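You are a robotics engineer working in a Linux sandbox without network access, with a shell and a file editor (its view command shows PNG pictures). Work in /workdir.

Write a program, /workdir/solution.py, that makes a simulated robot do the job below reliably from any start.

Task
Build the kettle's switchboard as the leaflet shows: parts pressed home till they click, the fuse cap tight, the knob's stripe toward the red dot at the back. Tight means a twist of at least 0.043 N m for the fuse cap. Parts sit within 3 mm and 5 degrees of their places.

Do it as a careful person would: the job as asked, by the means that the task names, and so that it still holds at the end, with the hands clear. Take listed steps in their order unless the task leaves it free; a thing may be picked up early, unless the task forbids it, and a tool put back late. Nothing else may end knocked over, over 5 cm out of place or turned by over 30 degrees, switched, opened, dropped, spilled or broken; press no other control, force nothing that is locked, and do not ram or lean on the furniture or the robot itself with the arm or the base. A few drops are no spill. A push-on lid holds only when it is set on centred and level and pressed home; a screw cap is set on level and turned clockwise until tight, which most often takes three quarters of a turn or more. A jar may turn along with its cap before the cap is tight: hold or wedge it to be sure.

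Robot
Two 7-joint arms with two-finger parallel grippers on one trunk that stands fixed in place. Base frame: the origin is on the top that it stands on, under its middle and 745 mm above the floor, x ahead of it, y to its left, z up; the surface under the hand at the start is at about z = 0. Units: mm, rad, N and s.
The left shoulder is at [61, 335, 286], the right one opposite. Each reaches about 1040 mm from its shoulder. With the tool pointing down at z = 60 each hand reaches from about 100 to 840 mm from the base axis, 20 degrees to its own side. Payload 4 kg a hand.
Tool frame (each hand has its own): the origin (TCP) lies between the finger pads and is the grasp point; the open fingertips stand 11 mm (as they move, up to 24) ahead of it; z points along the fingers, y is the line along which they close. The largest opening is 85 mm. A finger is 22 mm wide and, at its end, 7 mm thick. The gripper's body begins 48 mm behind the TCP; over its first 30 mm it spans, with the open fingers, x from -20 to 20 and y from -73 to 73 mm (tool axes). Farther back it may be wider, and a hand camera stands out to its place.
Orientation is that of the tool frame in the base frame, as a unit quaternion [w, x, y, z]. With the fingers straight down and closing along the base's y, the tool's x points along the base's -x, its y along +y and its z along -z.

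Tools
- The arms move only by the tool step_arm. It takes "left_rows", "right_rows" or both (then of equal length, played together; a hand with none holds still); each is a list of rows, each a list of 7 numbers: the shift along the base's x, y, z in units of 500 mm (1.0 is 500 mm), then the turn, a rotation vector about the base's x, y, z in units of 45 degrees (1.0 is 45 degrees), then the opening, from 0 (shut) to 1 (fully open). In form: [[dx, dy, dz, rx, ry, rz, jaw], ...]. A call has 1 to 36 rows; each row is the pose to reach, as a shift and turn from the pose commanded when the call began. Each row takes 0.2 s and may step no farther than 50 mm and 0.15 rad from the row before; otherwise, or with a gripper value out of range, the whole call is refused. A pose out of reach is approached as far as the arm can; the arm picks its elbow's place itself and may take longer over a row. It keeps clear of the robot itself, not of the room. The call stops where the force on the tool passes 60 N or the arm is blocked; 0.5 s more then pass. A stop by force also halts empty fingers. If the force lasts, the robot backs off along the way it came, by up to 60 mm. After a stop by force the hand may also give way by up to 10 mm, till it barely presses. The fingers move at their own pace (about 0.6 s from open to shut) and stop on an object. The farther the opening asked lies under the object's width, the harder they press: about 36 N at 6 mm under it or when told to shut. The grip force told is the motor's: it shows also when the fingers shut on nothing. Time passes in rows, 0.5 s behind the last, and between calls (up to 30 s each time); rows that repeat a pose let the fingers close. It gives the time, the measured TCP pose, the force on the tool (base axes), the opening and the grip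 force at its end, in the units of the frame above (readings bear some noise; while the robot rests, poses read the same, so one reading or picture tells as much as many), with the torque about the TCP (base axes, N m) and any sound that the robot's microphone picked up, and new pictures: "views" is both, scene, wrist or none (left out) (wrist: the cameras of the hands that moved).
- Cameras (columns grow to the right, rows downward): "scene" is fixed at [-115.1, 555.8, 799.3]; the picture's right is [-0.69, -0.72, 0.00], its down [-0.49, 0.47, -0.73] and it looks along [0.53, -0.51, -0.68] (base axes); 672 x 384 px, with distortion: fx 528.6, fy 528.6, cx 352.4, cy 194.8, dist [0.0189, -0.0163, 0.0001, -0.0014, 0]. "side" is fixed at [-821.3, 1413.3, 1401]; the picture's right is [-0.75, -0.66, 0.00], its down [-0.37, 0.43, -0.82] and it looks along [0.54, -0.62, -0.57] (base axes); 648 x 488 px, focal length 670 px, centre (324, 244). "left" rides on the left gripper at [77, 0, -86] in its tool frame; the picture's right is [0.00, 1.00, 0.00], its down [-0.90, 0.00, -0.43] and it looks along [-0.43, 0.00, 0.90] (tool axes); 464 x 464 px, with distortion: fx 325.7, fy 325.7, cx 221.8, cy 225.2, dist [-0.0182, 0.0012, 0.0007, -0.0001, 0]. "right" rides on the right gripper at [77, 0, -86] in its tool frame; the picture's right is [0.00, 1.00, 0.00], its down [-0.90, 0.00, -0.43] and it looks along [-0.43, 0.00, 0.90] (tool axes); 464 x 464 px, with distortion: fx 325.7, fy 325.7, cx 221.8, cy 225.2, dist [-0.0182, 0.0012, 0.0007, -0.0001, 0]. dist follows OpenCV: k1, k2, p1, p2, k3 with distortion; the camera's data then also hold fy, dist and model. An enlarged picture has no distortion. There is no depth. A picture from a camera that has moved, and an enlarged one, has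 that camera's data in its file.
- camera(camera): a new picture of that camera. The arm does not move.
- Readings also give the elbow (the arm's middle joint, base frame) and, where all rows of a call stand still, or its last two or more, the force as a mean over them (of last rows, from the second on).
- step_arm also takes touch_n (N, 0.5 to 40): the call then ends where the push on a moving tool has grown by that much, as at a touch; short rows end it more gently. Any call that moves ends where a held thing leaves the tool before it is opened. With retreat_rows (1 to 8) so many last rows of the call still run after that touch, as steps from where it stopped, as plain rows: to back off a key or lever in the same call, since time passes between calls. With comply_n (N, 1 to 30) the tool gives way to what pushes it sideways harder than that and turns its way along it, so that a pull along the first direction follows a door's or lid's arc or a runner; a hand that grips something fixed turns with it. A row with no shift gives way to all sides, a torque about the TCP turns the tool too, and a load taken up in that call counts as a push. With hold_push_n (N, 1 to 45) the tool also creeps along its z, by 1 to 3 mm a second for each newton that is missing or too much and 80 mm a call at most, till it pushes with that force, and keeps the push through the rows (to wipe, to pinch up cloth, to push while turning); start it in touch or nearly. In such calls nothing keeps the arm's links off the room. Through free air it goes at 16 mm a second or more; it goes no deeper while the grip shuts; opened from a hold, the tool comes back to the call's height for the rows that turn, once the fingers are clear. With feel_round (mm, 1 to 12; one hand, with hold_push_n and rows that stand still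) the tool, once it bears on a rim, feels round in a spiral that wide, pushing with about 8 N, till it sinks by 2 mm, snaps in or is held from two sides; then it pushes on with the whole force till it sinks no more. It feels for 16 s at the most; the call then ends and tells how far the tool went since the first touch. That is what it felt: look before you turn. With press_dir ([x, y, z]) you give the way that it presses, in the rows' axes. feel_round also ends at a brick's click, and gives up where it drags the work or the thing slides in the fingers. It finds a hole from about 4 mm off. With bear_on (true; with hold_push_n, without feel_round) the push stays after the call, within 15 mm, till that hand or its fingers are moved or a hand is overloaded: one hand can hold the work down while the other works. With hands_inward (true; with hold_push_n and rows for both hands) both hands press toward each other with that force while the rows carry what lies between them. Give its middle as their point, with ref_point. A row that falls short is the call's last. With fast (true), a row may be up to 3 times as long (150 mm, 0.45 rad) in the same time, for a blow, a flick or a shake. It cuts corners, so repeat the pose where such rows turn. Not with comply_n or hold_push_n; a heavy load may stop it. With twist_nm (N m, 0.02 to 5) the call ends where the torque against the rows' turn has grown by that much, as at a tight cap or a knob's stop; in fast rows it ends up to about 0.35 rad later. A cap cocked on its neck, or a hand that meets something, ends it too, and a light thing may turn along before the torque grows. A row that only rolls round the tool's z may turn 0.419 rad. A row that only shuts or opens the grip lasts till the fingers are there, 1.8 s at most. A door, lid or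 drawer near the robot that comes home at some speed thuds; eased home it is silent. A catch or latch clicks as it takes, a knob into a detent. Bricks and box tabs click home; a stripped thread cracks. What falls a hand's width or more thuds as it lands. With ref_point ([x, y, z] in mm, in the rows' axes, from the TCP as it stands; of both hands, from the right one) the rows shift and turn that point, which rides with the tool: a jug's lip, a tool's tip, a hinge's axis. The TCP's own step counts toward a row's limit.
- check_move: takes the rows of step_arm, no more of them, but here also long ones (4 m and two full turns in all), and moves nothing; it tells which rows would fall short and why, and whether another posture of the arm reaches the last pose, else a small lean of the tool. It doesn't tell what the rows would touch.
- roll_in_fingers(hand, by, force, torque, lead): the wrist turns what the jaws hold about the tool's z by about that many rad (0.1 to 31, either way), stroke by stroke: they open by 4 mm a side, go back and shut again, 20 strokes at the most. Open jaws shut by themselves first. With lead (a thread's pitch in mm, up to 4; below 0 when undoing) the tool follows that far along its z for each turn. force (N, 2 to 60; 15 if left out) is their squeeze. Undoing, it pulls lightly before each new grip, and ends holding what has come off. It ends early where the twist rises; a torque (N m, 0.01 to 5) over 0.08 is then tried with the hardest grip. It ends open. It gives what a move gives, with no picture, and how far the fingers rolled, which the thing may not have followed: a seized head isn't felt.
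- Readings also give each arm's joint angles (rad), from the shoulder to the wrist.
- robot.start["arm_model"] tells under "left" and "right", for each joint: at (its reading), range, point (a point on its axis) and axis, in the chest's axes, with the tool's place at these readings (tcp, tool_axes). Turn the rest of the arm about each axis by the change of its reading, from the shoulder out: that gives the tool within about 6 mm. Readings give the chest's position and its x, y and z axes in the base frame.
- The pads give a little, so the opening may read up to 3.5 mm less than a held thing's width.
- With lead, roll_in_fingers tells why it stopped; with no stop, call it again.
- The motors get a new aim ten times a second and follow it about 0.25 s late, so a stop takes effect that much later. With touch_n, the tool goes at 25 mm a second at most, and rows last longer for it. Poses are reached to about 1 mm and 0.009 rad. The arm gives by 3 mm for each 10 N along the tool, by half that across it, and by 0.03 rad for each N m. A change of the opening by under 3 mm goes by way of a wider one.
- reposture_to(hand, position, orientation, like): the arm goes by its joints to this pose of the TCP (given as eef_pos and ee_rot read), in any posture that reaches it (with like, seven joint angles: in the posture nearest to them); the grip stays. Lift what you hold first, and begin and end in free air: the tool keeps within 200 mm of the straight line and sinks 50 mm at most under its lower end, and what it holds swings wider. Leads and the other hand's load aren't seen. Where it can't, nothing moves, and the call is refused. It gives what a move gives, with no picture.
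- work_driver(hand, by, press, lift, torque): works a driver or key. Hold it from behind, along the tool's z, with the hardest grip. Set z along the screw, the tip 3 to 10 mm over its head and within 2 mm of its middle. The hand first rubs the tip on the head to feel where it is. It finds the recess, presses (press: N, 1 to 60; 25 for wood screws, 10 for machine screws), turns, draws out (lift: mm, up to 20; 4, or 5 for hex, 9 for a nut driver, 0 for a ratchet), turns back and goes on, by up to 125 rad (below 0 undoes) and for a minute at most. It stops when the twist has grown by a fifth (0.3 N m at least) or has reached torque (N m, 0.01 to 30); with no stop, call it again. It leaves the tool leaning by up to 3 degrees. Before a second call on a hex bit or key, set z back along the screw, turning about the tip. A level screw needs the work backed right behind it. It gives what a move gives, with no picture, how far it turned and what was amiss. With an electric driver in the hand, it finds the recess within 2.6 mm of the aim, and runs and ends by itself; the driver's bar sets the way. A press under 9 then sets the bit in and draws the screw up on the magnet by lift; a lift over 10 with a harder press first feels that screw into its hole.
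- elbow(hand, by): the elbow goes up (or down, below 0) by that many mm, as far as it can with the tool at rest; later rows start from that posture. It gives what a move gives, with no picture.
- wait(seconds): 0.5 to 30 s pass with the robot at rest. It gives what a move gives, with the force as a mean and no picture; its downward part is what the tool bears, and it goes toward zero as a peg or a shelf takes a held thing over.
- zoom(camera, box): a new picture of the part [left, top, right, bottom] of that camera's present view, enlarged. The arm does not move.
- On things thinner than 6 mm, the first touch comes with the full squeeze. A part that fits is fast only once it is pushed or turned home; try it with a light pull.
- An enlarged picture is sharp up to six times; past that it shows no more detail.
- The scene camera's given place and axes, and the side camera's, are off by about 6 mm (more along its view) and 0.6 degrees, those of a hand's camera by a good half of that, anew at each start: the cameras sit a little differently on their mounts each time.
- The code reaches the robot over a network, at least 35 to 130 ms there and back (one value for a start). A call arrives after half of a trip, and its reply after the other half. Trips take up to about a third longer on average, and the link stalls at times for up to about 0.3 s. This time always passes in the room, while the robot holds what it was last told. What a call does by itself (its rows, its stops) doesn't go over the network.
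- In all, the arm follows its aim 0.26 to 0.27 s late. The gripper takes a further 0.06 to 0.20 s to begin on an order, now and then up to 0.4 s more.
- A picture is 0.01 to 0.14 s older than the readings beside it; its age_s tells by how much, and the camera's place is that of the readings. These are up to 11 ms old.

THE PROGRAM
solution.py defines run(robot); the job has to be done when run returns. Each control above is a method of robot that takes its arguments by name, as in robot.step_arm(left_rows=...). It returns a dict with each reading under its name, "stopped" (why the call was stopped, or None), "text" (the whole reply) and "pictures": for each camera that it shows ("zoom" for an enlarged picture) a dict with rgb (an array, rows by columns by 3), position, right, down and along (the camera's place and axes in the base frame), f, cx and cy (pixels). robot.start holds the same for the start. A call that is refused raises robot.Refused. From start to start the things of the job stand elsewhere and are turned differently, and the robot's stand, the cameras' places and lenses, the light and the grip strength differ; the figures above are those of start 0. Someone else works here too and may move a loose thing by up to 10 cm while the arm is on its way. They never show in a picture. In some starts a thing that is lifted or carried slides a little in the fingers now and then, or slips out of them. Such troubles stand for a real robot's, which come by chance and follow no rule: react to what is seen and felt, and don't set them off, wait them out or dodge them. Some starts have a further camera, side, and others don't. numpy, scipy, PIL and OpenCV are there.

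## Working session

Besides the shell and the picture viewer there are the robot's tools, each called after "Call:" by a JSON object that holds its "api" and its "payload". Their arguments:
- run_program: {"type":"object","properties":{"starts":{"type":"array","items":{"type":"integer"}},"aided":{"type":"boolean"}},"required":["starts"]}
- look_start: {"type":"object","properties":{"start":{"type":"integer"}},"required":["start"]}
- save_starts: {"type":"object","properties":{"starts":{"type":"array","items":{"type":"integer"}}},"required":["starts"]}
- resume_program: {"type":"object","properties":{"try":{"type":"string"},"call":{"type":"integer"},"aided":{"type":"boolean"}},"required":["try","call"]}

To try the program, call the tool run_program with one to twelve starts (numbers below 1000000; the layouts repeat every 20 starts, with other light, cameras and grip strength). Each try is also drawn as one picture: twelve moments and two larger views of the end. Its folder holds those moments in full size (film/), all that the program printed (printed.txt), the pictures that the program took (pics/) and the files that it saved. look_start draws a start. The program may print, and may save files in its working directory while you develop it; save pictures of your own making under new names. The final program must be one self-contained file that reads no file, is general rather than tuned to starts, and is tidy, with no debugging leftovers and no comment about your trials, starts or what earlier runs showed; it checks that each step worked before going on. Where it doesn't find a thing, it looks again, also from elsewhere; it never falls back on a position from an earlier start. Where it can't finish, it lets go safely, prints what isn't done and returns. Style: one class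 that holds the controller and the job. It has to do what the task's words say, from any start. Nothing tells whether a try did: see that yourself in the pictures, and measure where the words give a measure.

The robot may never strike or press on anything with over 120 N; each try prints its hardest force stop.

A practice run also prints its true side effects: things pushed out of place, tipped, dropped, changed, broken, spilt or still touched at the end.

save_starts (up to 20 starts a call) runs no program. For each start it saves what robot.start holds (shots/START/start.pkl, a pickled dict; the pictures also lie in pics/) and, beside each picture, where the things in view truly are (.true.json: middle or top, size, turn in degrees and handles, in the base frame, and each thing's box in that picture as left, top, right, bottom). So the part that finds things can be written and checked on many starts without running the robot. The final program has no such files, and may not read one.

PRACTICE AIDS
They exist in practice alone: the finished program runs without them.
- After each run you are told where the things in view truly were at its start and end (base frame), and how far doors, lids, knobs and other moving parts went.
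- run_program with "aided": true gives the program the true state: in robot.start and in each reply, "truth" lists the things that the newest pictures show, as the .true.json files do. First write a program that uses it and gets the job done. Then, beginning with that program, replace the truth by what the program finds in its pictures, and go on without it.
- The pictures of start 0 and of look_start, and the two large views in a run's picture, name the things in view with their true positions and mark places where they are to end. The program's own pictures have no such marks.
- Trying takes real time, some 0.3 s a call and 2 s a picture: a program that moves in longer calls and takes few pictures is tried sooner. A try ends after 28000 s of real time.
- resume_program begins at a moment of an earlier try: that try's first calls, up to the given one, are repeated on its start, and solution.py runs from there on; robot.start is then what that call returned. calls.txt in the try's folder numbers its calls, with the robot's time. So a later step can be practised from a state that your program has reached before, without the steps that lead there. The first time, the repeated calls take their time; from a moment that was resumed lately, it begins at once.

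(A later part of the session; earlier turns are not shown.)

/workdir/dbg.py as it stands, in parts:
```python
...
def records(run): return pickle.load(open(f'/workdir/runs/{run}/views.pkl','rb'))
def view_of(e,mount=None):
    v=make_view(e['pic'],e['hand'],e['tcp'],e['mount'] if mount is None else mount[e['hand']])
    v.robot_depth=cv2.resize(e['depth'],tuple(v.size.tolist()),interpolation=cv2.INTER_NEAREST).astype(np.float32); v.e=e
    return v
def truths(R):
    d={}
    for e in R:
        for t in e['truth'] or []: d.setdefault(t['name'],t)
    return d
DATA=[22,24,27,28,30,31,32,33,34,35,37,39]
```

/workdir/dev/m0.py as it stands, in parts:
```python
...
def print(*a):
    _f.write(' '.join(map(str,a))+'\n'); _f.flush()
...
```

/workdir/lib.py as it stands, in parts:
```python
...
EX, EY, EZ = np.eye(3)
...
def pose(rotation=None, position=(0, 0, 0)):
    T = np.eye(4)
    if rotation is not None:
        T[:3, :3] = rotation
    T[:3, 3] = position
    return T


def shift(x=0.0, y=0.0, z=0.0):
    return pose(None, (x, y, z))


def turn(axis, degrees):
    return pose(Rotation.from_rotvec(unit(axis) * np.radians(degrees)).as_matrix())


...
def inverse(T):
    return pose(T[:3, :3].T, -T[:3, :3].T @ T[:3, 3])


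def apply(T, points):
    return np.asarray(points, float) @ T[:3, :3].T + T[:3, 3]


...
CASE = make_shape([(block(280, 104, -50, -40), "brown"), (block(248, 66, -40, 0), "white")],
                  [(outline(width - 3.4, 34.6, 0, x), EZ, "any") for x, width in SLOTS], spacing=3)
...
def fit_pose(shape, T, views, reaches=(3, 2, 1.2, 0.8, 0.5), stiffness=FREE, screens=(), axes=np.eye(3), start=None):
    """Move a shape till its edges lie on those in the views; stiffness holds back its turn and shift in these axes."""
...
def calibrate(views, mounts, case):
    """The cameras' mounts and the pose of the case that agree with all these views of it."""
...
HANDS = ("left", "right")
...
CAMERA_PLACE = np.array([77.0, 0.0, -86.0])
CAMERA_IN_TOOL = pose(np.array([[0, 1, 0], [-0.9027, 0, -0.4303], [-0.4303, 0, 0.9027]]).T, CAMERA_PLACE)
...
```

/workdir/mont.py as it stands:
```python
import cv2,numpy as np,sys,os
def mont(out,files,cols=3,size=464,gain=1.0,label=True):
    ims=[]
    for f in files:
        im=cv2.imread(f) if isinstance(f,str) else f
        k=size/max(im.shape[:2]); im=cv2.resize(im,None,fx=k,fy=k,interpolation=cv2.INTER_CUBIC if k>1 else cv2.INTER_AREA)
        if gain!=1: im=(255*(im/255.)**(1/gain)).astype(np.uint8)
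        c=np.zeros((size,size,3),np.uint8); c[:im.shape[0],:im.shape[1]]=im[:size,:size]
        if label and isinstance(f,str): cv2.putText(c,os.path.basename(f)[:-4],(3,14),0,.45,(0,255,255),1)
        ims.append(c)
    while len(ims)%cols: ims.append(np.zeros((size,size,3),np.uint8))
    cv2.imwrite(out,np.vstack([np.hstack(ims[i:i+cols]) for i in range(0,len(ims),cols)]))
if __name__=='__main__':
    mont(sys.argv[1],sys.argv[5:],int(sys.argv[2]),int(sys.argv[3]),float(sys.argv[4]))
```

```bash
cd /workdir; cat > /tmp/t.py <<'E'
import sys; sys.path.insert(0,'/workdir')
from dbg import *
for s in range(0,20,3):
    st=pickle.load(open(f'shots/{s}/start.pkl','rb'))
    for h in HANDS:
        w,x,y,z=st[h+'_ee_rot']; T=pose(Rotation.from_quat([x,y,z,w]).as_matrix(),st[h+'_eef_pos']); p=st['pictures'][h]
        M=inverse(T)@pose(np.c_[p['right'],p['down'],p['along']],p['position'])
        print(s,h,M[:3,3],M[:3,2],p['f'],p['cx'],p['cy'],p['rgb'].shape,p['position'])
R=records('018_start22'); cal=pickle.load(open('/tmp/cal.pkl','rb'))
for e in R[:45:3]:
    v=view_of(e); print(e['hand'],apply(inverse(v.tool),e['pic']['position']),e['pic']['position'],e['pic']['right'])
for s in DATA: print(s,[cal[s][0][h][:3,3] for h in HANDS],[apply(inverse(view_of(e).tool),e['pic']['position']) for e in records(f'018_start{s}')[:1]])
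E
python3 /tmp/t.py
```

```text
0 left [ 76.9   0.3 -85.8] [-0.43   0.     0.903] 325.7 221.8 225.2 (464, 464, 3) [394.7 453.6 409.3]
0 right [ 76.3  -0.4 -87.3] [-0.43   0.001  0.903] 325.7 221.8 225.2 (464, 464, 3) [299.9   7.6 437. ]
3 left [ 76.9   0.  -85.6] [-0.431  0.002  0.902] 325.7 221.8 225.2 (464, 464, 3) [387.  283.1 375. ]
3 right [ 76.3  -0.5 -87.3] [-0.431  0.001  0.902] 325.7 221.8 225.2 (464, 464, 3) [ 370.8 -108.9  356.9]
6 left [ 77.    0.2 -85.9] [-0.43   0.     0.903] 325.7 221.8 225.2 (464, 464, 3) [391.6 275.3 406. ]
6 right [ 76.3  -0.7 -86.9] [-0.43   0.     0.903] 325.7 221.8 225.2 (464, 464, 3) [ 359.8 -146.   365.9]
9 left [ 76.7  -0.1 -85.8] [-0.431  0.     0.902] 325.7 221.8 225.2 (464, 464, 3) [330.  214.3 410.5]
9 right [ 76.526  -0.4   -87.253] [-0.431 -0.001  0.903] 325.7 221.8 225.2 (464, 464, 3) [295.5 -54.2 397.7]
12 left [ 77.3  -0.2 -85.5] [-0.43   0.001  0.903] 325.7 221.8 225.2 (464, 464, 3) [361.4 320.7 425.9]
12 right [ 76.6   0.7 -87.3] [-0.43   0.001  0.903] 325.7 221.8 225.2 (464, 464, 3) [298.4 -27.2 430.7]
15 left [ 77.    0.  -85.7] [-0.43  -0.001  0.903] 325.7 221.8 225.2 (464, 464, 3) [332.3 357.3 404.3]
15 right [ 77.    0.6 -87.1] [-0.43  -0.001  0.903] 325.7 221.8 225.2 (464, 464, 3) [297.5 -33.5 402.7]
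18 left [ 76.928   0.    -85.954] [-0.429  0.     0.903] 325.7 221.8 225.2 (464, 464, 3) [374.7 302.3 429.5]
18 right [ 76.5   0.7 -87.1] [-0.429  0.     0.903] 325.7 221.8 225.2 (464, 464, 3) [377.7 -70.3 364.5]
right [ 77.983  -0.422 -87.208] [ 429.6 -420.5  432.5] [-0.001 -1.    -0.004]
right [ 77.988  -0.555 -87.113] [ 429.7 -420.2  432.4] [ 0.    -1.    -0.003]
left [ 76.642   0.101 -86.249] [430.3 379.9 429.9] [ 0.002 -1.    -0.001]
left [ 76.73    0.368 -86.12 ] [430.5 379.5 429.8] [ 0.    -1.    -0.001]
right [ 77.031  -0.837 -87.453] [ 430.  -160.7  431.5] [ 0.    -1.    -0.002]
right [ 77.019  -0.611 -87.245] [ 430.1 -161.   431.3] [ 0.    -1.    -0.003]
right [ 77.101  -0.52  -87.21 ] [ 430.2 -161.1  431.3] [ 0.    -1.    -0.003]
left [ 76.416  -0.55  -85.95 ] [429.8 120.1 429.3] [ 0.001 -1.    -0.001]
left [ 76.467  -0.552 -86.033] [429.8 120.1 429.4] [ 0.    -1.    -0.001]
right [ 77.245  -0.734 -87.371] [ 300.5 -160.5  431.9] [-0.002 -1.    -0.004]
right [ 77.071  -0.801 -87.713] [ 300.6 -160.3  432. ] [-0.001 -1.    -0.003]
left [ 76.639  -0.585 -85.367] [299.3 120.9 428.8] [ 0. -1. -0.]
right [ 77.667  -0.751 -87.717] [ 300.4 -421.   432.2] [-0.002 -1.    -0.007]
right [ 77.181  -0.698 -87.518] [ 299.8 -420.4  432.1] [-0.001 -1.    -0.   ]
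left [ 76.889   0.235 -85.611] [298.8 380.5 430. ] [ 0.001 -1.     0.001]
22 [array([ 74.095,  -1.068, -79.638]), array([ 80.254,   0.016, -86.502])] [array([ 77.983,  -0.422, -87.208])]
24 [array([ 77.411,  -1.09 , -91.815]), array([ 72.017,  -3.836, -81.159])] [array([ 76.86 ,  -0.234, -87.654])]
27 [array([ 78.327,   4.148, -89.009]), array([ 79.492,   1.243, -89.373])] [array([ 76.726,   0.115, -87.775])]
28 [array([ 74.285,  -2.617, -87.132]), array([ 75.434,   0.067, -89.193])] [array([ 76.12 ,  -0.258, -85.971])]
30 [array([ 80.174,   2.236, -93.   ]), array([ 79.957,  -2.003, -85.644])] [array([ 76.501,  -0.014, -88.131])]
31 [array([ 80.876,  -2.186, -89.01 ]), array([ 79.784,  -0.672, -87.102])] [array([ 77.01 ,   0.673, -87.856])]
32 [array([ 71.589,   1.304, -83.098]), array([ 74.963,  -3.287, -87.42 ])] [array([ 77.811,  -0.188, -86.76 ])]
33 [array([ 74.991,  -0.205, -83.455]), array([ 74.955,  -1.749, -88.52 ])] [array([ 77.899,   0.096, -86.927])]
34 [array([ 74.148,  -3.033, -79.818]), array([ 74.678,   0.839, -81.642])] [array([ 76.641,  -0.238, -87.775])]
35 [array([ 75.984,  -2.304, -89.873]), array([ 79.264,  -1.157, -93.663])] [array([ 76.458,   0.088, -87.625])]
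37 [array([ 75.791,  -1.421, -84.745]), array([ 76.007,  -2.057, -89.248])] [array([ 76.664,  -0.159, -85.616])]
39 [array([ 76.923,   0.94 , -90.398]), array([ 72.949,  -0.491, -75.514])] [array([ 77.682,   0.394, -86.927])]
```

```bash
cd /workdir; cat > /tmp/t.py <<'E'
import sys; sys.path.insert(0,'/workdir')
from dbg import *
for mode in (0,1):
  A=[];Cs=[]
  for s in DATA[:8]:
    R=records(f'018_start{s}'); t=truths(R); c=t['switchboard case']['centre']; case=shift(c[0],c[1],59)@turn(EZ,-90)
    V=[view_of(e) for e in R]
    if mode:
        for v in V: v.tool[:3,3]=np.array(v.e['pic']['position'])-v.tool[:3,:3]@CAMERA_PLACE; v.T=v.tool@CAMERA_IN_TOOL
    near=[v for v in V[-4:]]; far=[v for v in V if v.e['size']==320 and np.linalg.norm(v.e['point']-c)<20]
    M,C,used=calibrate(near+far,dict.fromkeys(HANDS,CAMERA_IN_TOOL),case)
    for v in near+far:
        v.T=v.tool@M[v.hand]; T=fit_pose(CASE,C,[v],(1.5,1,.6),(30,30,.02,.02,.02,.02)); A.append((inverse(C)@T)[:3,3])
    Cs.append(C[:3,3]-case[:3,3])
  print(mode,np.sqrt((np.array(A)**2).mean(0)),np.sqrt((np.array(Cs)**2).mean(0)))
E
python3 /tmp/t.py
```

```text
0 [0.157 0.088 0.406] [0.18  0.203 0.   ]
1 [0.316 0.142 0.478] [0.338 0.38  0.   ]
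```

```bash
cd /workdir; ls runs; grep -h -i -B1 -A3 "roll" runs/01[1-7]*/printed.txt | cut -c1-420 | head -60; ls dev
```

```text
002_start0
003_start0
004_start0
005_start0
006_start0
007_start0
008_start1
008_start10
008_start11
008_start15
008_start2
008_start8
009_start0
010_start0
011_start0
012_start0
013_start0
014_start0
015_start0
016_start22
016_start30
017_start22
018_start22
018_start24
018_start27
018_start28
018_start30
018_start31
018_start32
018_start33
018_start34
018_start35
018_start37
018_start39
base.py
e1.py
e10.py
e11.py
e2.py
e3.py
e4.py
e5.py
e6.py
e7.py
e8.py
e9.py
h7.py
m0.py
```

```bash
cd /workdir; grep -l -i "roll" runs/01[0-5]*/* 2>/dev/null | head; grep -h -i "roll" runs/01[0-5]*/log.txt runs/01[0-5]*/calls.txt 2>/dev/null| cut -c1-520 | head -30; grep -n -i -B6 -A14 roll_in dev/e1[01].py | cut -c1-200 | head -90
```

```text
runs/010_start0/solution.py
runs/011_start0/solution.py
runs/012_start0/calls.txt
runs/012_start0/log.pkl
runs/012_start0/log.txt
runs/012_start0/solution.py
runs/013_start0/calls.txt
runs/013_start0/solution.py
runs/014_start0/solution.py
runs/015_start0/calls.txt
t=376.4 p=[380.1, 90.4, 104.8] F=[0.4, -0.3, -0.8] M=[0.04, 0.0, -0.01] w=30.7 g=0.1 q=[0.1, 0.6, -0.7, 1.9, 0.6, 0.8, 1.4] fingers rolled: 12.008 | strokes: 5
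t=388.4 p=[379.9, 90.5, 104.5] F=[0.5, 1.0, 0.5] M=[-0.02, -0.01, 0.01] w=30.7 g=0.1 q=[0.1, 0.7, -0.9, 1.9, 0.7, 0.9, 1.8] fingers rolled: 0.367 | strokes: 2 | stopped: the twist at the wrist rose to the torque asked for
152 376.4 s roll_in_fingers
154 388.4 s roll_in_fingers
152 376.4 s roll_in_fingers
154 388.3 s roll_in_fingers
152 376.4 s roll_in_fingers
```

```bash
cd /workdir; tail -22 runs/012_start0/log.txt | cut -c1-330; echo; for r in 013 015; do tail -12 runs/${r}_start0/log.txt | cut -c1-300; tail -22 runs/${r}_start0/solution.py | cut -c1-200; done
```

```text
swing [ 1.   0.3  0.   1.8 -0.   1.   0.6] 5.6 t=462.4 p=[299.6, 0.4, 200.2] F=[-0.2, 0.4, -0.7] M=[-0.01, 0.01, -0.01] w=33.9 g=35.5 q=[0.9, 0.4, -0.0, 1.8, 0.0, 1.0, 0.6] 
swing [-0.6  0.6 -0.3  2.5 -1.2  1.  -0.2] 6.8 t=466.7 p=[300.0, 129.3, 207.9] F=[0.0, 0.1, 0.0] M=[0.01, -0.01, 0.05] w=35.6 g=0.0 q=[-0.6, 0.5, -0.3, 2.5, -1.2, 1.0, -0.2] 
right 6.5 t=470.1 p=[300.1, -0.3, 200.1] F=[0.6, -0.4, -0.7] M=[0.01, -0.01, 0.0] w=33.9 g=35.6 q=[1.2, 0.4, 0.3, 1.8, -0.1, 1.0, -0.8] 
right 7.1 t=474.1 p=[300.2, 0.2, 199.1] F=[0.8, -0.1, -0.9] M=[0.0, -0.01, -0.02] w=33.9 g=35.7 q=[0.0, 0.5, -0.3, 2.5, -1.7, 0.9, 1.9] 
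right 7.1 t=477.8 p=[299.9, -0.3, 200.7] F=[0.0, 0.3, -1.2] M=[0.0, -0.01, -0.01] w=33.9 g=35.8 q=[1.2, 0.4, 0.4, 1.8, -0.1, 1.0, -0.8] 
swing [-0.1  0.   0.1  2.  -0.   1.1  0.2] 6.8 t=482.1 p=[350.3, 400.2, 250.1] F=[1.1, 0.3, 0.4] M=[-0.01, 0.0, -0.02] w=35.6 g=0.1 q=[-0.2, 0.0, 0.0, 2.0, -0.0, 1.1, 0.2] 
swing [ 0.7  0.4  0.   1.8 -0.   0.9  0.9] 8.7 t=487.7 p=[378.1, -55.3, 170.3] F=[0.2, 0.6, 0.3] M=[-0.03, -0.01, 0.0] w=33.9 g=35.6 q=[0.7, 0.4, -0.0, 1.8, 0.0, 0.9, 0.8] 
right 3.1 t=489.2 p=[376.9, -55.2, 119.9] F=[-0.1, 0.0, -0.4] M=[0.07, 0.02, 0.02] w=33.9 g=35.7 q=[0.7, 0.5, -0.0, 1.9, 0.0, 0.8, 0.8] 
[('two-pin socket', [378.0, -55.0, 55.0], -91.0, 0, [39.0, 70.0], {}), ('night light', [377.0, -55.0, 98.0], -91.0, 1, [73.0, 124.0], {})]
right 6.1 t=491.4 p=[377.5, -54.9, 112.7] F=[-0.7, -0.5, 0.1] M=[0.03, 0.01, -0.01] w=33.9 g=35.4 q=[0.7, 0.5, -0.0, 1.9, 0.0, 0.8, 0.8] stopped in row 7 (right hand): the force on the tool changed by as much as was asked; the commanded pose now lies on the row's line, as far along as the tool got
[('night light', [378.0, -55.0, 91.0], -91.0, 1, [66.0, 116.0], {})]
right 5.8 t=493.6 p=[377.6, -55.0, 106.7] F=[0.3, 0.4, -0.5] M=[0.0, 0.0, 0.04] w=33.9 g=36.2 q=[0.7, 0.5, -0.0, 1.9, 0.0, 0.7, 0.8] stopped in row 7 (right hand): the force on the tool changed by as much as was asked; the commanded pose now lies on the row's line, as far along as the tool got
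[('night light', [378.0, -55.0, 85.0], -91.0, 0, [60.0, 110.0], {})]
right 4.9 t=495.5 p=[377.6, -55.4, 105.3] F=[0.3, 0.7, -0.6] M=[0.03, 0.03, 0.02] w=33.9 g=35.5 q=[0.7, 0.5, -0.0, 1.9, 0.0, 0.7, 0.8] stopped in row 6 (right hand): the force on the tool changed by as much as was asked; the commanded pose now lies on the row's line, as far along as the tool got
[('night light', [378.0, -55.0, 84.0], -91.0, 0, [58.0, 109.0], {})]
right 4.9 t=497.5 p=[377.8, -55.2, 101.6] F=[-6.0, 0.5, 7.7] M=[-0.01, 0.21, 0.1] w=33.9 g=35.5 q=[0.7, 0.5, -0.0, 1.9, 0.0, 0.7, 0.8] heard: snap
[('night light', [378.0, -55.0, 80.0], -91.0, 0, [55.0, 105.0], {})]
right 2.9 t=498.5 p=[377.9, -55.2, 101.5] F=[-5.4, -0.9, 8.6] M=[-0.04, 0.23, 0.15] w=33.9 g=36.4 q=[0.7, 0.5, -0.0, 1.9, 0.0, 0.7, 0.8] 
[('night light', [378.0, -55.0, 80.0], -91.0, 0, [54.0, 105.0], {})]
right 3.8 t=500.6 p=[377.9, -55.2, 101.5] F=[0.2, 0.1, 0.7] M=[-0.02, 0.03, 0.01] w=54.6 g=0.0 q=[0.7, 0.5, -0.0, 1.9, 0.0, 0.7, 0.8] 
right 2.3 t=501.8 p=[379.2, -56.8, 181.3] F=[-0.8, 1.5, -0.5] M=[-0.03, 0.01, -0.01] w=54.6 g=0.0 q=[0.7, 0.4, -0.0, 1.8, 0.0, 0.9, 0.8] 
[('night light', [378.0, -55.0, 80.0], -91.0, 0, [54.0, 105.0], {})]

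right 3.5 t=481.0 p=[377.7, -99.5, 106.1] F=[-0.1, -0.3, 0.0] M=[-0.01, -0.03, 0.01] w=25.2 g=36.0 q=[0.6, 0.5, -0.1, 2.0, 0.0, 0.7, -0.7] heard: pop
[('timer knob', [376.0, -99.0, 80.0], -90.0, 0, [72.0, 89.0], {}), ('switchboard case', [378.0, -10.0, 34.0], -91.0, 0, [9.0, 59.0], {})]
right 2.7 t=482.6 p=[377.6, -99.5, 106.8] F=[0.5, -0.5, -0.5] M=[0.0, -0.01, 0.0] w=25.2 g=35.5 q=[0.6, 0.5, -0.1, 2.0, 0.0, 0.7, -0.7] 
[('timer knob', [376.0, -99.0, 81.0], -90.0, 0, [72.0, 90.0], {}), ('switchboard case', [378.0, -10.0, 34.0], -91.0, 0, [9.0, 59.0], {})]
right 4.0 t=484.2 p=[377.7, -99.4, 107.7] F=[0.1, -0.4, -0.5] M=[0.01, -0.01, -0.02] w=25.2 g=36.1 q=[0.6, 0.5, -0.1, 2.0, 0.0, 0.7, -0.7] 
[('timer knob', [376.0, -99.0, 82.0], -90.0, 0, [73.0, 90.0], {}), ('switchboard case', [378.0, -10.0, 34.0], -91.0, 0, [9.0, 59.0], {})]
right 4.4 t=485.9 p=[377.7, -99.4, 108.3] F=[-0.4, -0.2, -1.5] M=[-0.02, -0.03, -0.02] w=25.2 g=35.6 q=[0.6, 0.5, -0.1, 2.0, 0.0, 0.7, -0.7] 
[('timer knob', [376.0, -99.0, 82.0], -90.0, 0, [74.0, 91.0], {}), ('switchboard case', [378.0, -10.0, 34.0], -91.0, 0, [9.0, 59.0], {})]
right 3.6 t=487.5 p=[377.7, -99.4, 109.2] F=[0.1, -0.6, -0.6] M=[-0.03, -0.01, 0.04] w=25.2 g=36.0 q=[0.6, 0.5, -0.1, 2.0, 0.0, 0.7, -0.7] 
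[('timer knob', [376.0, -99.0, 83.0], -90.0, 1, [75.0, 92.0], {}), ('switchboard case', [378.0, -10.0, 34.0], -91.0, 0, [9.0, 59.0], {})]
right 3.3 t=489.1 p=[377.6, -100.1, 110.0] F=[1.5, 1.3, -0.7] M=[0.03, -0.01, 0.02] w=25.2 g=35.7 q=[0.6, 0.5, -0.1, 2.0, 0.0, 0.7, -0.7] 
[('timer knob', [376.0, -100.0, 84.0], -90.0, 1, [75.0, 92.0], {}), ('switchboard case', [378.0, -10.0, 34.0], -91.0, 0, [9.0, 59.0], {})]
    o='right' if h=='left' else 'left'; sg=1 if h=='left' else -1
    P=np.array([300,0,200.-dz]); 
    m.swing(h,hand(300,0,200,90*sg))
    R=turn(EZ,90*sg)@turn(EY,-65)@DOWN
    m.swing(o,pose(R[:3,:3],P+[0,-sg*240,0]-R[:3,:3]@CAMERA_PLACE))
    m.shot(o,P,size,nm+'_side0')
    m.go(h,hand(300,0,200,180),hold=1); m.shot(o,P,size,nm+'_side1')
    m.go(h,shift(300,0,200)@turn(EX,-sg*60)@turn(EZ,150*sg)@DOWN,hold=1); m.shot(o,apply(m.aim[h],[0,0,dz]),size,nm+'_side2')
    m.go(h,hand(300,0,200,180))
    m.swing(o,park[o])
def tr(m,*names):
    print([(t['name'],t['centre'],t['yaw'],t['tilt'],t['foot_top_z'],{k:v for k,v in t.items() if k not in('name','centre','size','yaw','tilt','foot_top_z','box')}) for t in m.log[-1]['truth'] if t['n
def job(m,robot):
    h='right'; m.opening[h]=0
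    A=m.measured(h); m.aim[h]=A; tx,ty=377.4,-99.8
    m.shot(h,[tx,ty,85],160); tr(m,'timer knob','switchboard case')
    for k in range(8):
        m.go(h,shift(0,0,0.7)@m.aim[h],hold=3); m.shot(h,[tx,ty,85],160); tr(m,'timer knob','switchboard case')
    for k in range(14):
        m.go(h,shift(0,0,-0.7)@m.aim[h],hold=3); m.shot(h,[tx,ty,85],160); tr(m,'timer knob')
    for k in range(10):
        m.go(h,shift(0,0,0.7)@m.aim[h],hold=3); m.shot(h,[tx,ty,85],160); tr(m,'timer knob','switchboard case')
left hand out of reach, approached as far as the arm can: row 1 (row 1: joint 6, 7 at its end (1 is at the shoulder); short by 1.0 mm and 0.07 rad)
right_eef_pos: [349.7, -400.5, 250.0]
right_ee_rot: [0.0, 1.0, -0.001, 0.001]
right_force: [-0.2, -0.2, -0.3]
right_torque: [0.0, -0.02, 0.0]
right_width: 50.0
right_grasp_force: 0.1
right_joint angles: [-0.283, 0.047, -0.04, 2.009, 0.0, 1.084, 0.239]
right_elbow: [79.5, -340.5, 706.2]
left joints allow a turn about the tool's z of: [0.0, -6.283]
chest position: [0.0, 0.1, 285.8]
chest axes: [[1.0, 0.0, 0.0], [0.0, 1.0, 0.0], [0.0, 0.0, 1.0]]
    m.swing(h,hand(300,0,200,90*sg))
    R=turn(EZ,90*sg)@turn(EY,-65)@DOWN
    m.swing(o,pose(R[:3,:3],P+[0,-sg*240,0]-R[:3,:3]@CAMERA_PLACE))
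    m.shot(o,P,size,nm+'_side0')
    m.go(h,hand(300,0,200,180),hold=1); m.shot(o,P,size,nm+'_side1')
    m.go(h,shift(300,0,200)@turn(EX,-sg*60)@turn(EZ,150*sg)@DOWN,hold=1); m.shot(o,apply(m.aim[h],[0,0,dz]),size,nm+'_side2')
    m.go(h,hand(300,0,200,180))
    m.swing(o,park[o])
def tr(m,*names):
    print([(t['name'],t['centre'],t['yaw'],t['tilt'],t['foot_top_z'],{k:v for k,v in t.items() if k not in('name','centre','size','yaw','tilt','foot_top_z','box')}) for t in m.log[-1]['truth'] if t['n
def job(m,robot):
    h='left'
    print(m.brief(h)); m.opening[h]=0
    m.go(h,m.aim[h],hold=4); P=m.aim[h][:3,3]
    sg=1
    for k in range(60):
        A=m.aim[h]@turn(EZ,4)
        m.reply=r=m.robot.step_arm(**{h+'_rows':m.rows(h,[A]*12)}); m.aim[h]=A
        print(k*4+4,r[h+'_eef_pos'],r[h+'_force'],r[h+'_torque'],round(r[h+'_joint angles'][6],2),[l for l in r['text'].split('\n') if l.startswith(('heard','stopped'))] or '')
        if k%3==2: m.shot(h,P,100); tr(m,'fuse cap')
        if r['stopped'] or 'crack' in r['text']: break
    print(r['text'])
```

```bash
cd /workdir; grep -n -B8 -A6 "fingers rolled" runs/012_start0/log.txt | cut -c1-260; grep -n -B8 -A8 "roll_in" runs/012_start0/solution.py | cut -c1-220; grep -h -v "^\[" runs/014_start0/log.txt | tail -30 | cut -c1-200; tail -25 runs/014_start0/solution.py | cut -c1-200
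```

```text
1-left 2.5 t=326.0 p=[378.7, 90.1, 115.7] F=[0.3, -0.7, -0.6] M=[-0.04, 0.01, 0.02] w=19.8 g=35.8 q=[0.6, 0.5, -0.1, 1.9, 0.1, 0.7, -0.7] 
2-left 6.4 t=328.7 p=[379.1, 90.8, 107.6] F=[0.3, -0.3, -0.4] M=[0.01, -0.02, 0.01] w=19.8 g=36.1 q=[0.6, 0.5, -0.1, 2.0, 0.1, 0.7, -0.7] stopped in row 10 (left hand): the force on the tool changed by as much as was asked; the commanded pose now lies on the r
3-[('fuse', [379.0, 91.0, 70.0], -89.0, 0, [52.0, 87.0], {}), ('fuse cap', [380.0, 91.0, 84.0], -53.0, 0, [73.0, 94.0], {})]
4:t=376.4 p=[380.1, 90.4, 104.8] F=[0.4, -0.3, -0.8] M=[0.04, 0.0, -0.01] w=30.7 g=0.1 q=[0.1, 0.6, -0.7, 1.9, 0.6, 0.8, 1.4] fingers rolled: 12.008 | strokes: 5
5-[('fuse', [379.0, 91.0, 70.0], -89.0, 1, [52.0, 87.0], {}), ('fuse cap', [380.0, 91.0, 81.0], -20.0, 1, [70.0, 92.0], {})]
6:t=388.4 p=[379.9, 90.5, 104.5] F=[0.5, 1.0, 0.5] M=[-0.02, -0.01, 0.01] w=30.7 g=0.1 q=[0.1, 0.7, -0.9, 1.9, 0.7, 0.9, 1.8] fingers rolled: 0.367 | strokes: 2 | stopped: the twist at the wrist rose to the torque asked for
7-[('fuse', [379.0, 91.0, 70.0], -89.0, 0, [52.0, 87.0], {}), ('fuse cap', [380.0, 91.0, 81.0], -49.0, 0, [70.0, 91.0], {})]
8-left 1.6 t=389.8 p=[380.1, 90.3, 165.0] F=[0.1, 0.6, -0.2] M=[-0.01, 0.02, 0.04] w=35.6 g=0.1 q=[-0.0, 0.6, -1.0, 1.8, 0.6, 1.0, 1.9] 
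9-===== knob
10-swing [-0.1  0.   0.1  2.  -0.   1.1  0.2] 5.3 t=395.4 p=[349.8, 400.5, 250.0] F=[0.5, -0.1, 0.0] M=[0.01, -0.01, 0.03] w=35.6 g=0.0 q=[-0.3, 0.0, -0.0, 2.0, 0.0, 1.1, 0.2] 
11-swing [-0.5  0.2 -0.2  2.4  0.1  0.5  0.2] 2.5 t=397.9 p=[282.4, -394.0, 119.5] F=[-0.3, 0.2, -0.1] M=[0.02, -0.02, 0.0] w=50.0 g=0.0 q=[-0.4, 0.2, -0.2, 2.4, 0.1, 0.5, 0.2] 
12-right 4.1 t=401.1 p=[283.4, -394.3, 34.4] F=[0.2, -0.1, -0.6] M=[0.01, -0.04, 0.01] w=40.0 g=0.0 q=[-0.5, 0.5, -0.3, 2.5, 1.0, 0.2, -0.7] 
421-def tr(m,*names):
422-    print([(t['name'],t['centre'],t['yaw'],t['tilt'],t['foot_top_z'],{k:v for k,v in t.items() if k not in('name','centre','size','yaw','tilt','foot_top_z','box')}) for t in m.log[-1]['truth'] if t['name'] in names])
423-def job(m,robot):
424-    h='left'; fx,fy=379.4,90.9
425-    m.opening[h]=0
426-    m.go(h,hand(fx,fy,115,180),stride=3,hold=1)
427-    m.go(h,hand(fx,fy,100,180),stride=1,touch_n=3); m.shot(h,[fx,fy,85],60,'cap_on'); tr(m,'fuse cap','fuse')
428-    for k in range(3):
429:        m.reply=robot.roll_in_fingers(hand=h,by=12,force=15,torque=0.07,lead=1.5); print(m.brief(h)); m.aim[h]=m.measured(h)
430-        m.shot(h,[fx,fy,85],60,'cap_roll%d'%k); tr(m,'fuse cap','fuse')
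431-        if k==1: break
432-    m.opening[h]=36
433-    m.go(h,shift(0,0,60)@m.aim[h],hold=1)
434-    print('===== knob')
435-    m.swing(h,park[h]); h='right'; m.opening[h]=40
436-    m.swing(h,hand(283,-394,120,181)); m.go(h,hand(283,-394,17-7+24,181),stride=25,hold=1); m.go(h,m.aim[h],opening=0,hold=1)
437-    m.go(h,hand(283,-394,150,181),stride=25,hold=1); m.shot(h,apply(m.aim[h],[0,0,25]),60,'knob_held'); tr(m,'timer knob','timer unit')
   cmd 93.3 z 91.1 F [-0.3, -1.2, -8.0] M [-0.01, -0.04, 0.07] 
   cmd 93.9 z 91.1 F [1.0, -1.9, -8.0] M [0.01, 0.04, 0.02] 
   cmd 94.5 z 91.9 F [0.5, -0.6, -7.5] M [0.03, -0.01, 0.05] 
   cmd 95.1 z 91.9 F [0.6, -0.4, -8.1] M [-0.02, 0.01, 0.03] 
   cmd 95.7 z 93.0 F [0.4, -1.0, -7.6] M [0.05, -0.04, 0.03] 
   cmd 96.3 z 93.5 F [0.3, -1.1, -7.2] M [0.0, 0.0, 0.02] 
   cmd 95.6 z 93.5 F [0.5, -1.9, -7.9] M [0.04, 0.0, 0.05] 
   cmd 94.9 z 93.1 F [0.3, -0.3, -8.1] M [0.05, 0.0, 0.05] 
   cmd 94.2 z 92.3 F [0.3, -0.8, -7.7] M [0.05, 0.0, 0.04] 
   cmd 93.5 z 91.3 F [0.9, 1.0, -7.0] M [0.06, -0.01, 0.05] 
   cmd 92.8 z 91.2 F [-0.3, 1.8, -6.3] M [0.12, 0.05, -0.03] 
   cmd 92.1 z 91.0 F [-0.3, 0.7, -6.9] M [0.05, 0.0, -0.01] 
   cmd 91.4 z 89.1 F [-0.8, 2.3, -7.1] M [0.09, 0.03, -0.04] 
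   cmd 90.7 z 89.2 F [-0.4, 1.2, -8.1] M [0.1, 0.04, -0.03] 
   cmd 90.0 z 88.0 F [-0.6, 1.7, -6.9] M [0.02, 0.02, -0.01] 
   cmd 89.3 z 87.9 F [-0.9, 1.2, -7.7] M [0.02, -0.01, 0.01] 
   cmd 88.6 z 87.8 F [1.0, 2.6, -5.8] M [0.06, 0.0, -0.03] 
   cmd 87.9 z 87.8 F [0.2, 3.6, -2.8] M [0.07, 0.08, 0.01] 
   cmd 87.2 z 87.8 F [0.6, 2.6, -2.7] M [0.07, -0.01, -0.02] 
   cmd 86.5 z 87.8 F [-0.3, 3.4, 0.4] M [0.13, 0.04, -0.05] 
   cmd 85.8 z 87.8 F [-0.5, 4.5, 2.8] M [0.1, 0.01, -0.02] 
   cmd 85.1 z 87.8 F [-0.6, 3.5, 1.5] M [0.06, 0.04, -0.02] 
   cmd 84.4 z 87.8 F [-0.7, 4.6, 4.6] M [0.11, 0.04, -0.03] 
   cmd 83.7 z 87.8 F [-0.9, 3.1, 6.2] M [0.1, 0.07, -0.03] 
   cmd 83.0 z 87.5 F [-0.9, 3.8, 7.4] M [0.1, 0.03, -0.03] 
   cmd 82.3 z 87.3 F [-0.6, 3.8, 8.6] M [0.12, 0.06, -0.04] 
   cmd 81.6 z 87.3 F [-0.2, 3.6, 9.0] M [0.12, 0.06, -0.04] 
   cmd 80.9 z 87.2 F [-1.5, 4.2, 10.4] M [0.09, 0.11, -0.06] 
left 4.3 t=439.7 p=[381.0, 91.1, 87.2] F=[0.0, -0.2, -0.4] M=[-0.03, -0.01, -0.04] w=50.6 g=0.0 q=[0.6, 0.5, -0.0, 2.0, 0.0, 0.6, 0.9] 
left 1.7 t=440.9 p=[378.4, 91.3, 131.3] F=[0.1, 0.6, -0.1] M=[-0.02, -0.01, 0.01] w=50.6 g=0.1 q=[0.6, 0.4, -0.0, 1.9, 0.0, 0.8, 0.9] 
    m.swing(o,pose(R[:3,:3],P+[0,-sg*240,0]-R[:3,:3]@CAMERA_PLACE))
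    m.shot(o,P,size,nm+'_side0')
    m.go(h,hand(300,0,200,180),hold=1); m.shot(o,P,size,nm+'_side1')
    m.go(h,shift(300,0,200)@turn(EX,-sg*60)@turn(EZ,150*sg)@DOWN,hold=1); m.shot(o,apply(m.aim[h],[0,0,dz]),size,nm+'_side2')
    m.go(h,hand(300,0,200,180))
    m.swing(o,park[o])
def tr(m,*names):
    print([(t['name'],t['centre'],t['yaw'],t['tilt'],t['foot_top_z'],{k:v for k,v in t.items() if k not in('name','centre','size','yaw','tilt','foot_top_z','box')}) for t in m.log[-1]['truth'] if t['n
def prof(m,h,dz,n):
    for k in range(n):
        m.robot_rows=None
        A=shift(0,0,dz)@m.aim[h]
        m.reply=r=m.robot.step_arm(**{h+'_rows':m.rows(h,[A]*4)}); m.aim[h]=A
        print('   cmd %.1f z %.1f F %s M %s'%(A[2,3],r[h+'_eef_pos'][2],r[h+'_force'],r[h+'_torque']),[l for l in r['text'].split('\n') if l.startswith(('heard','stopped'))] or '')
def job(m,robot):
    h='left'; cx=379.3
    for n,y,x in (('white switch',-21.5,379.3),('timer unit',-99.8,378.8),('fuse holder',90.8,380)):
        print('=====',n)
        m.opening[h]=50
        m.swing(h,hand(x,y,130,90)); m.go(h,hand(x,y,85.5,90),stride=15,hold=2); m.go(h,m.aim[h],opening=0,hold=2)
        if n=='white switch':
            prof(m,h,-0.8,6); prof(m,h,0.8,6)
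        prof(m,h,0.6,18); m.shot(h,[x,y,70],200); tr(m,n,'switchboard case')
        prof(m,h,-0.7,22); m.shot(h,[x,y,70],200); tr(m,n,'switchboard case')
        m.go(h,m.aim[h],opening=50,hold=2); m.go(h,hand(x,y,130,90))
```

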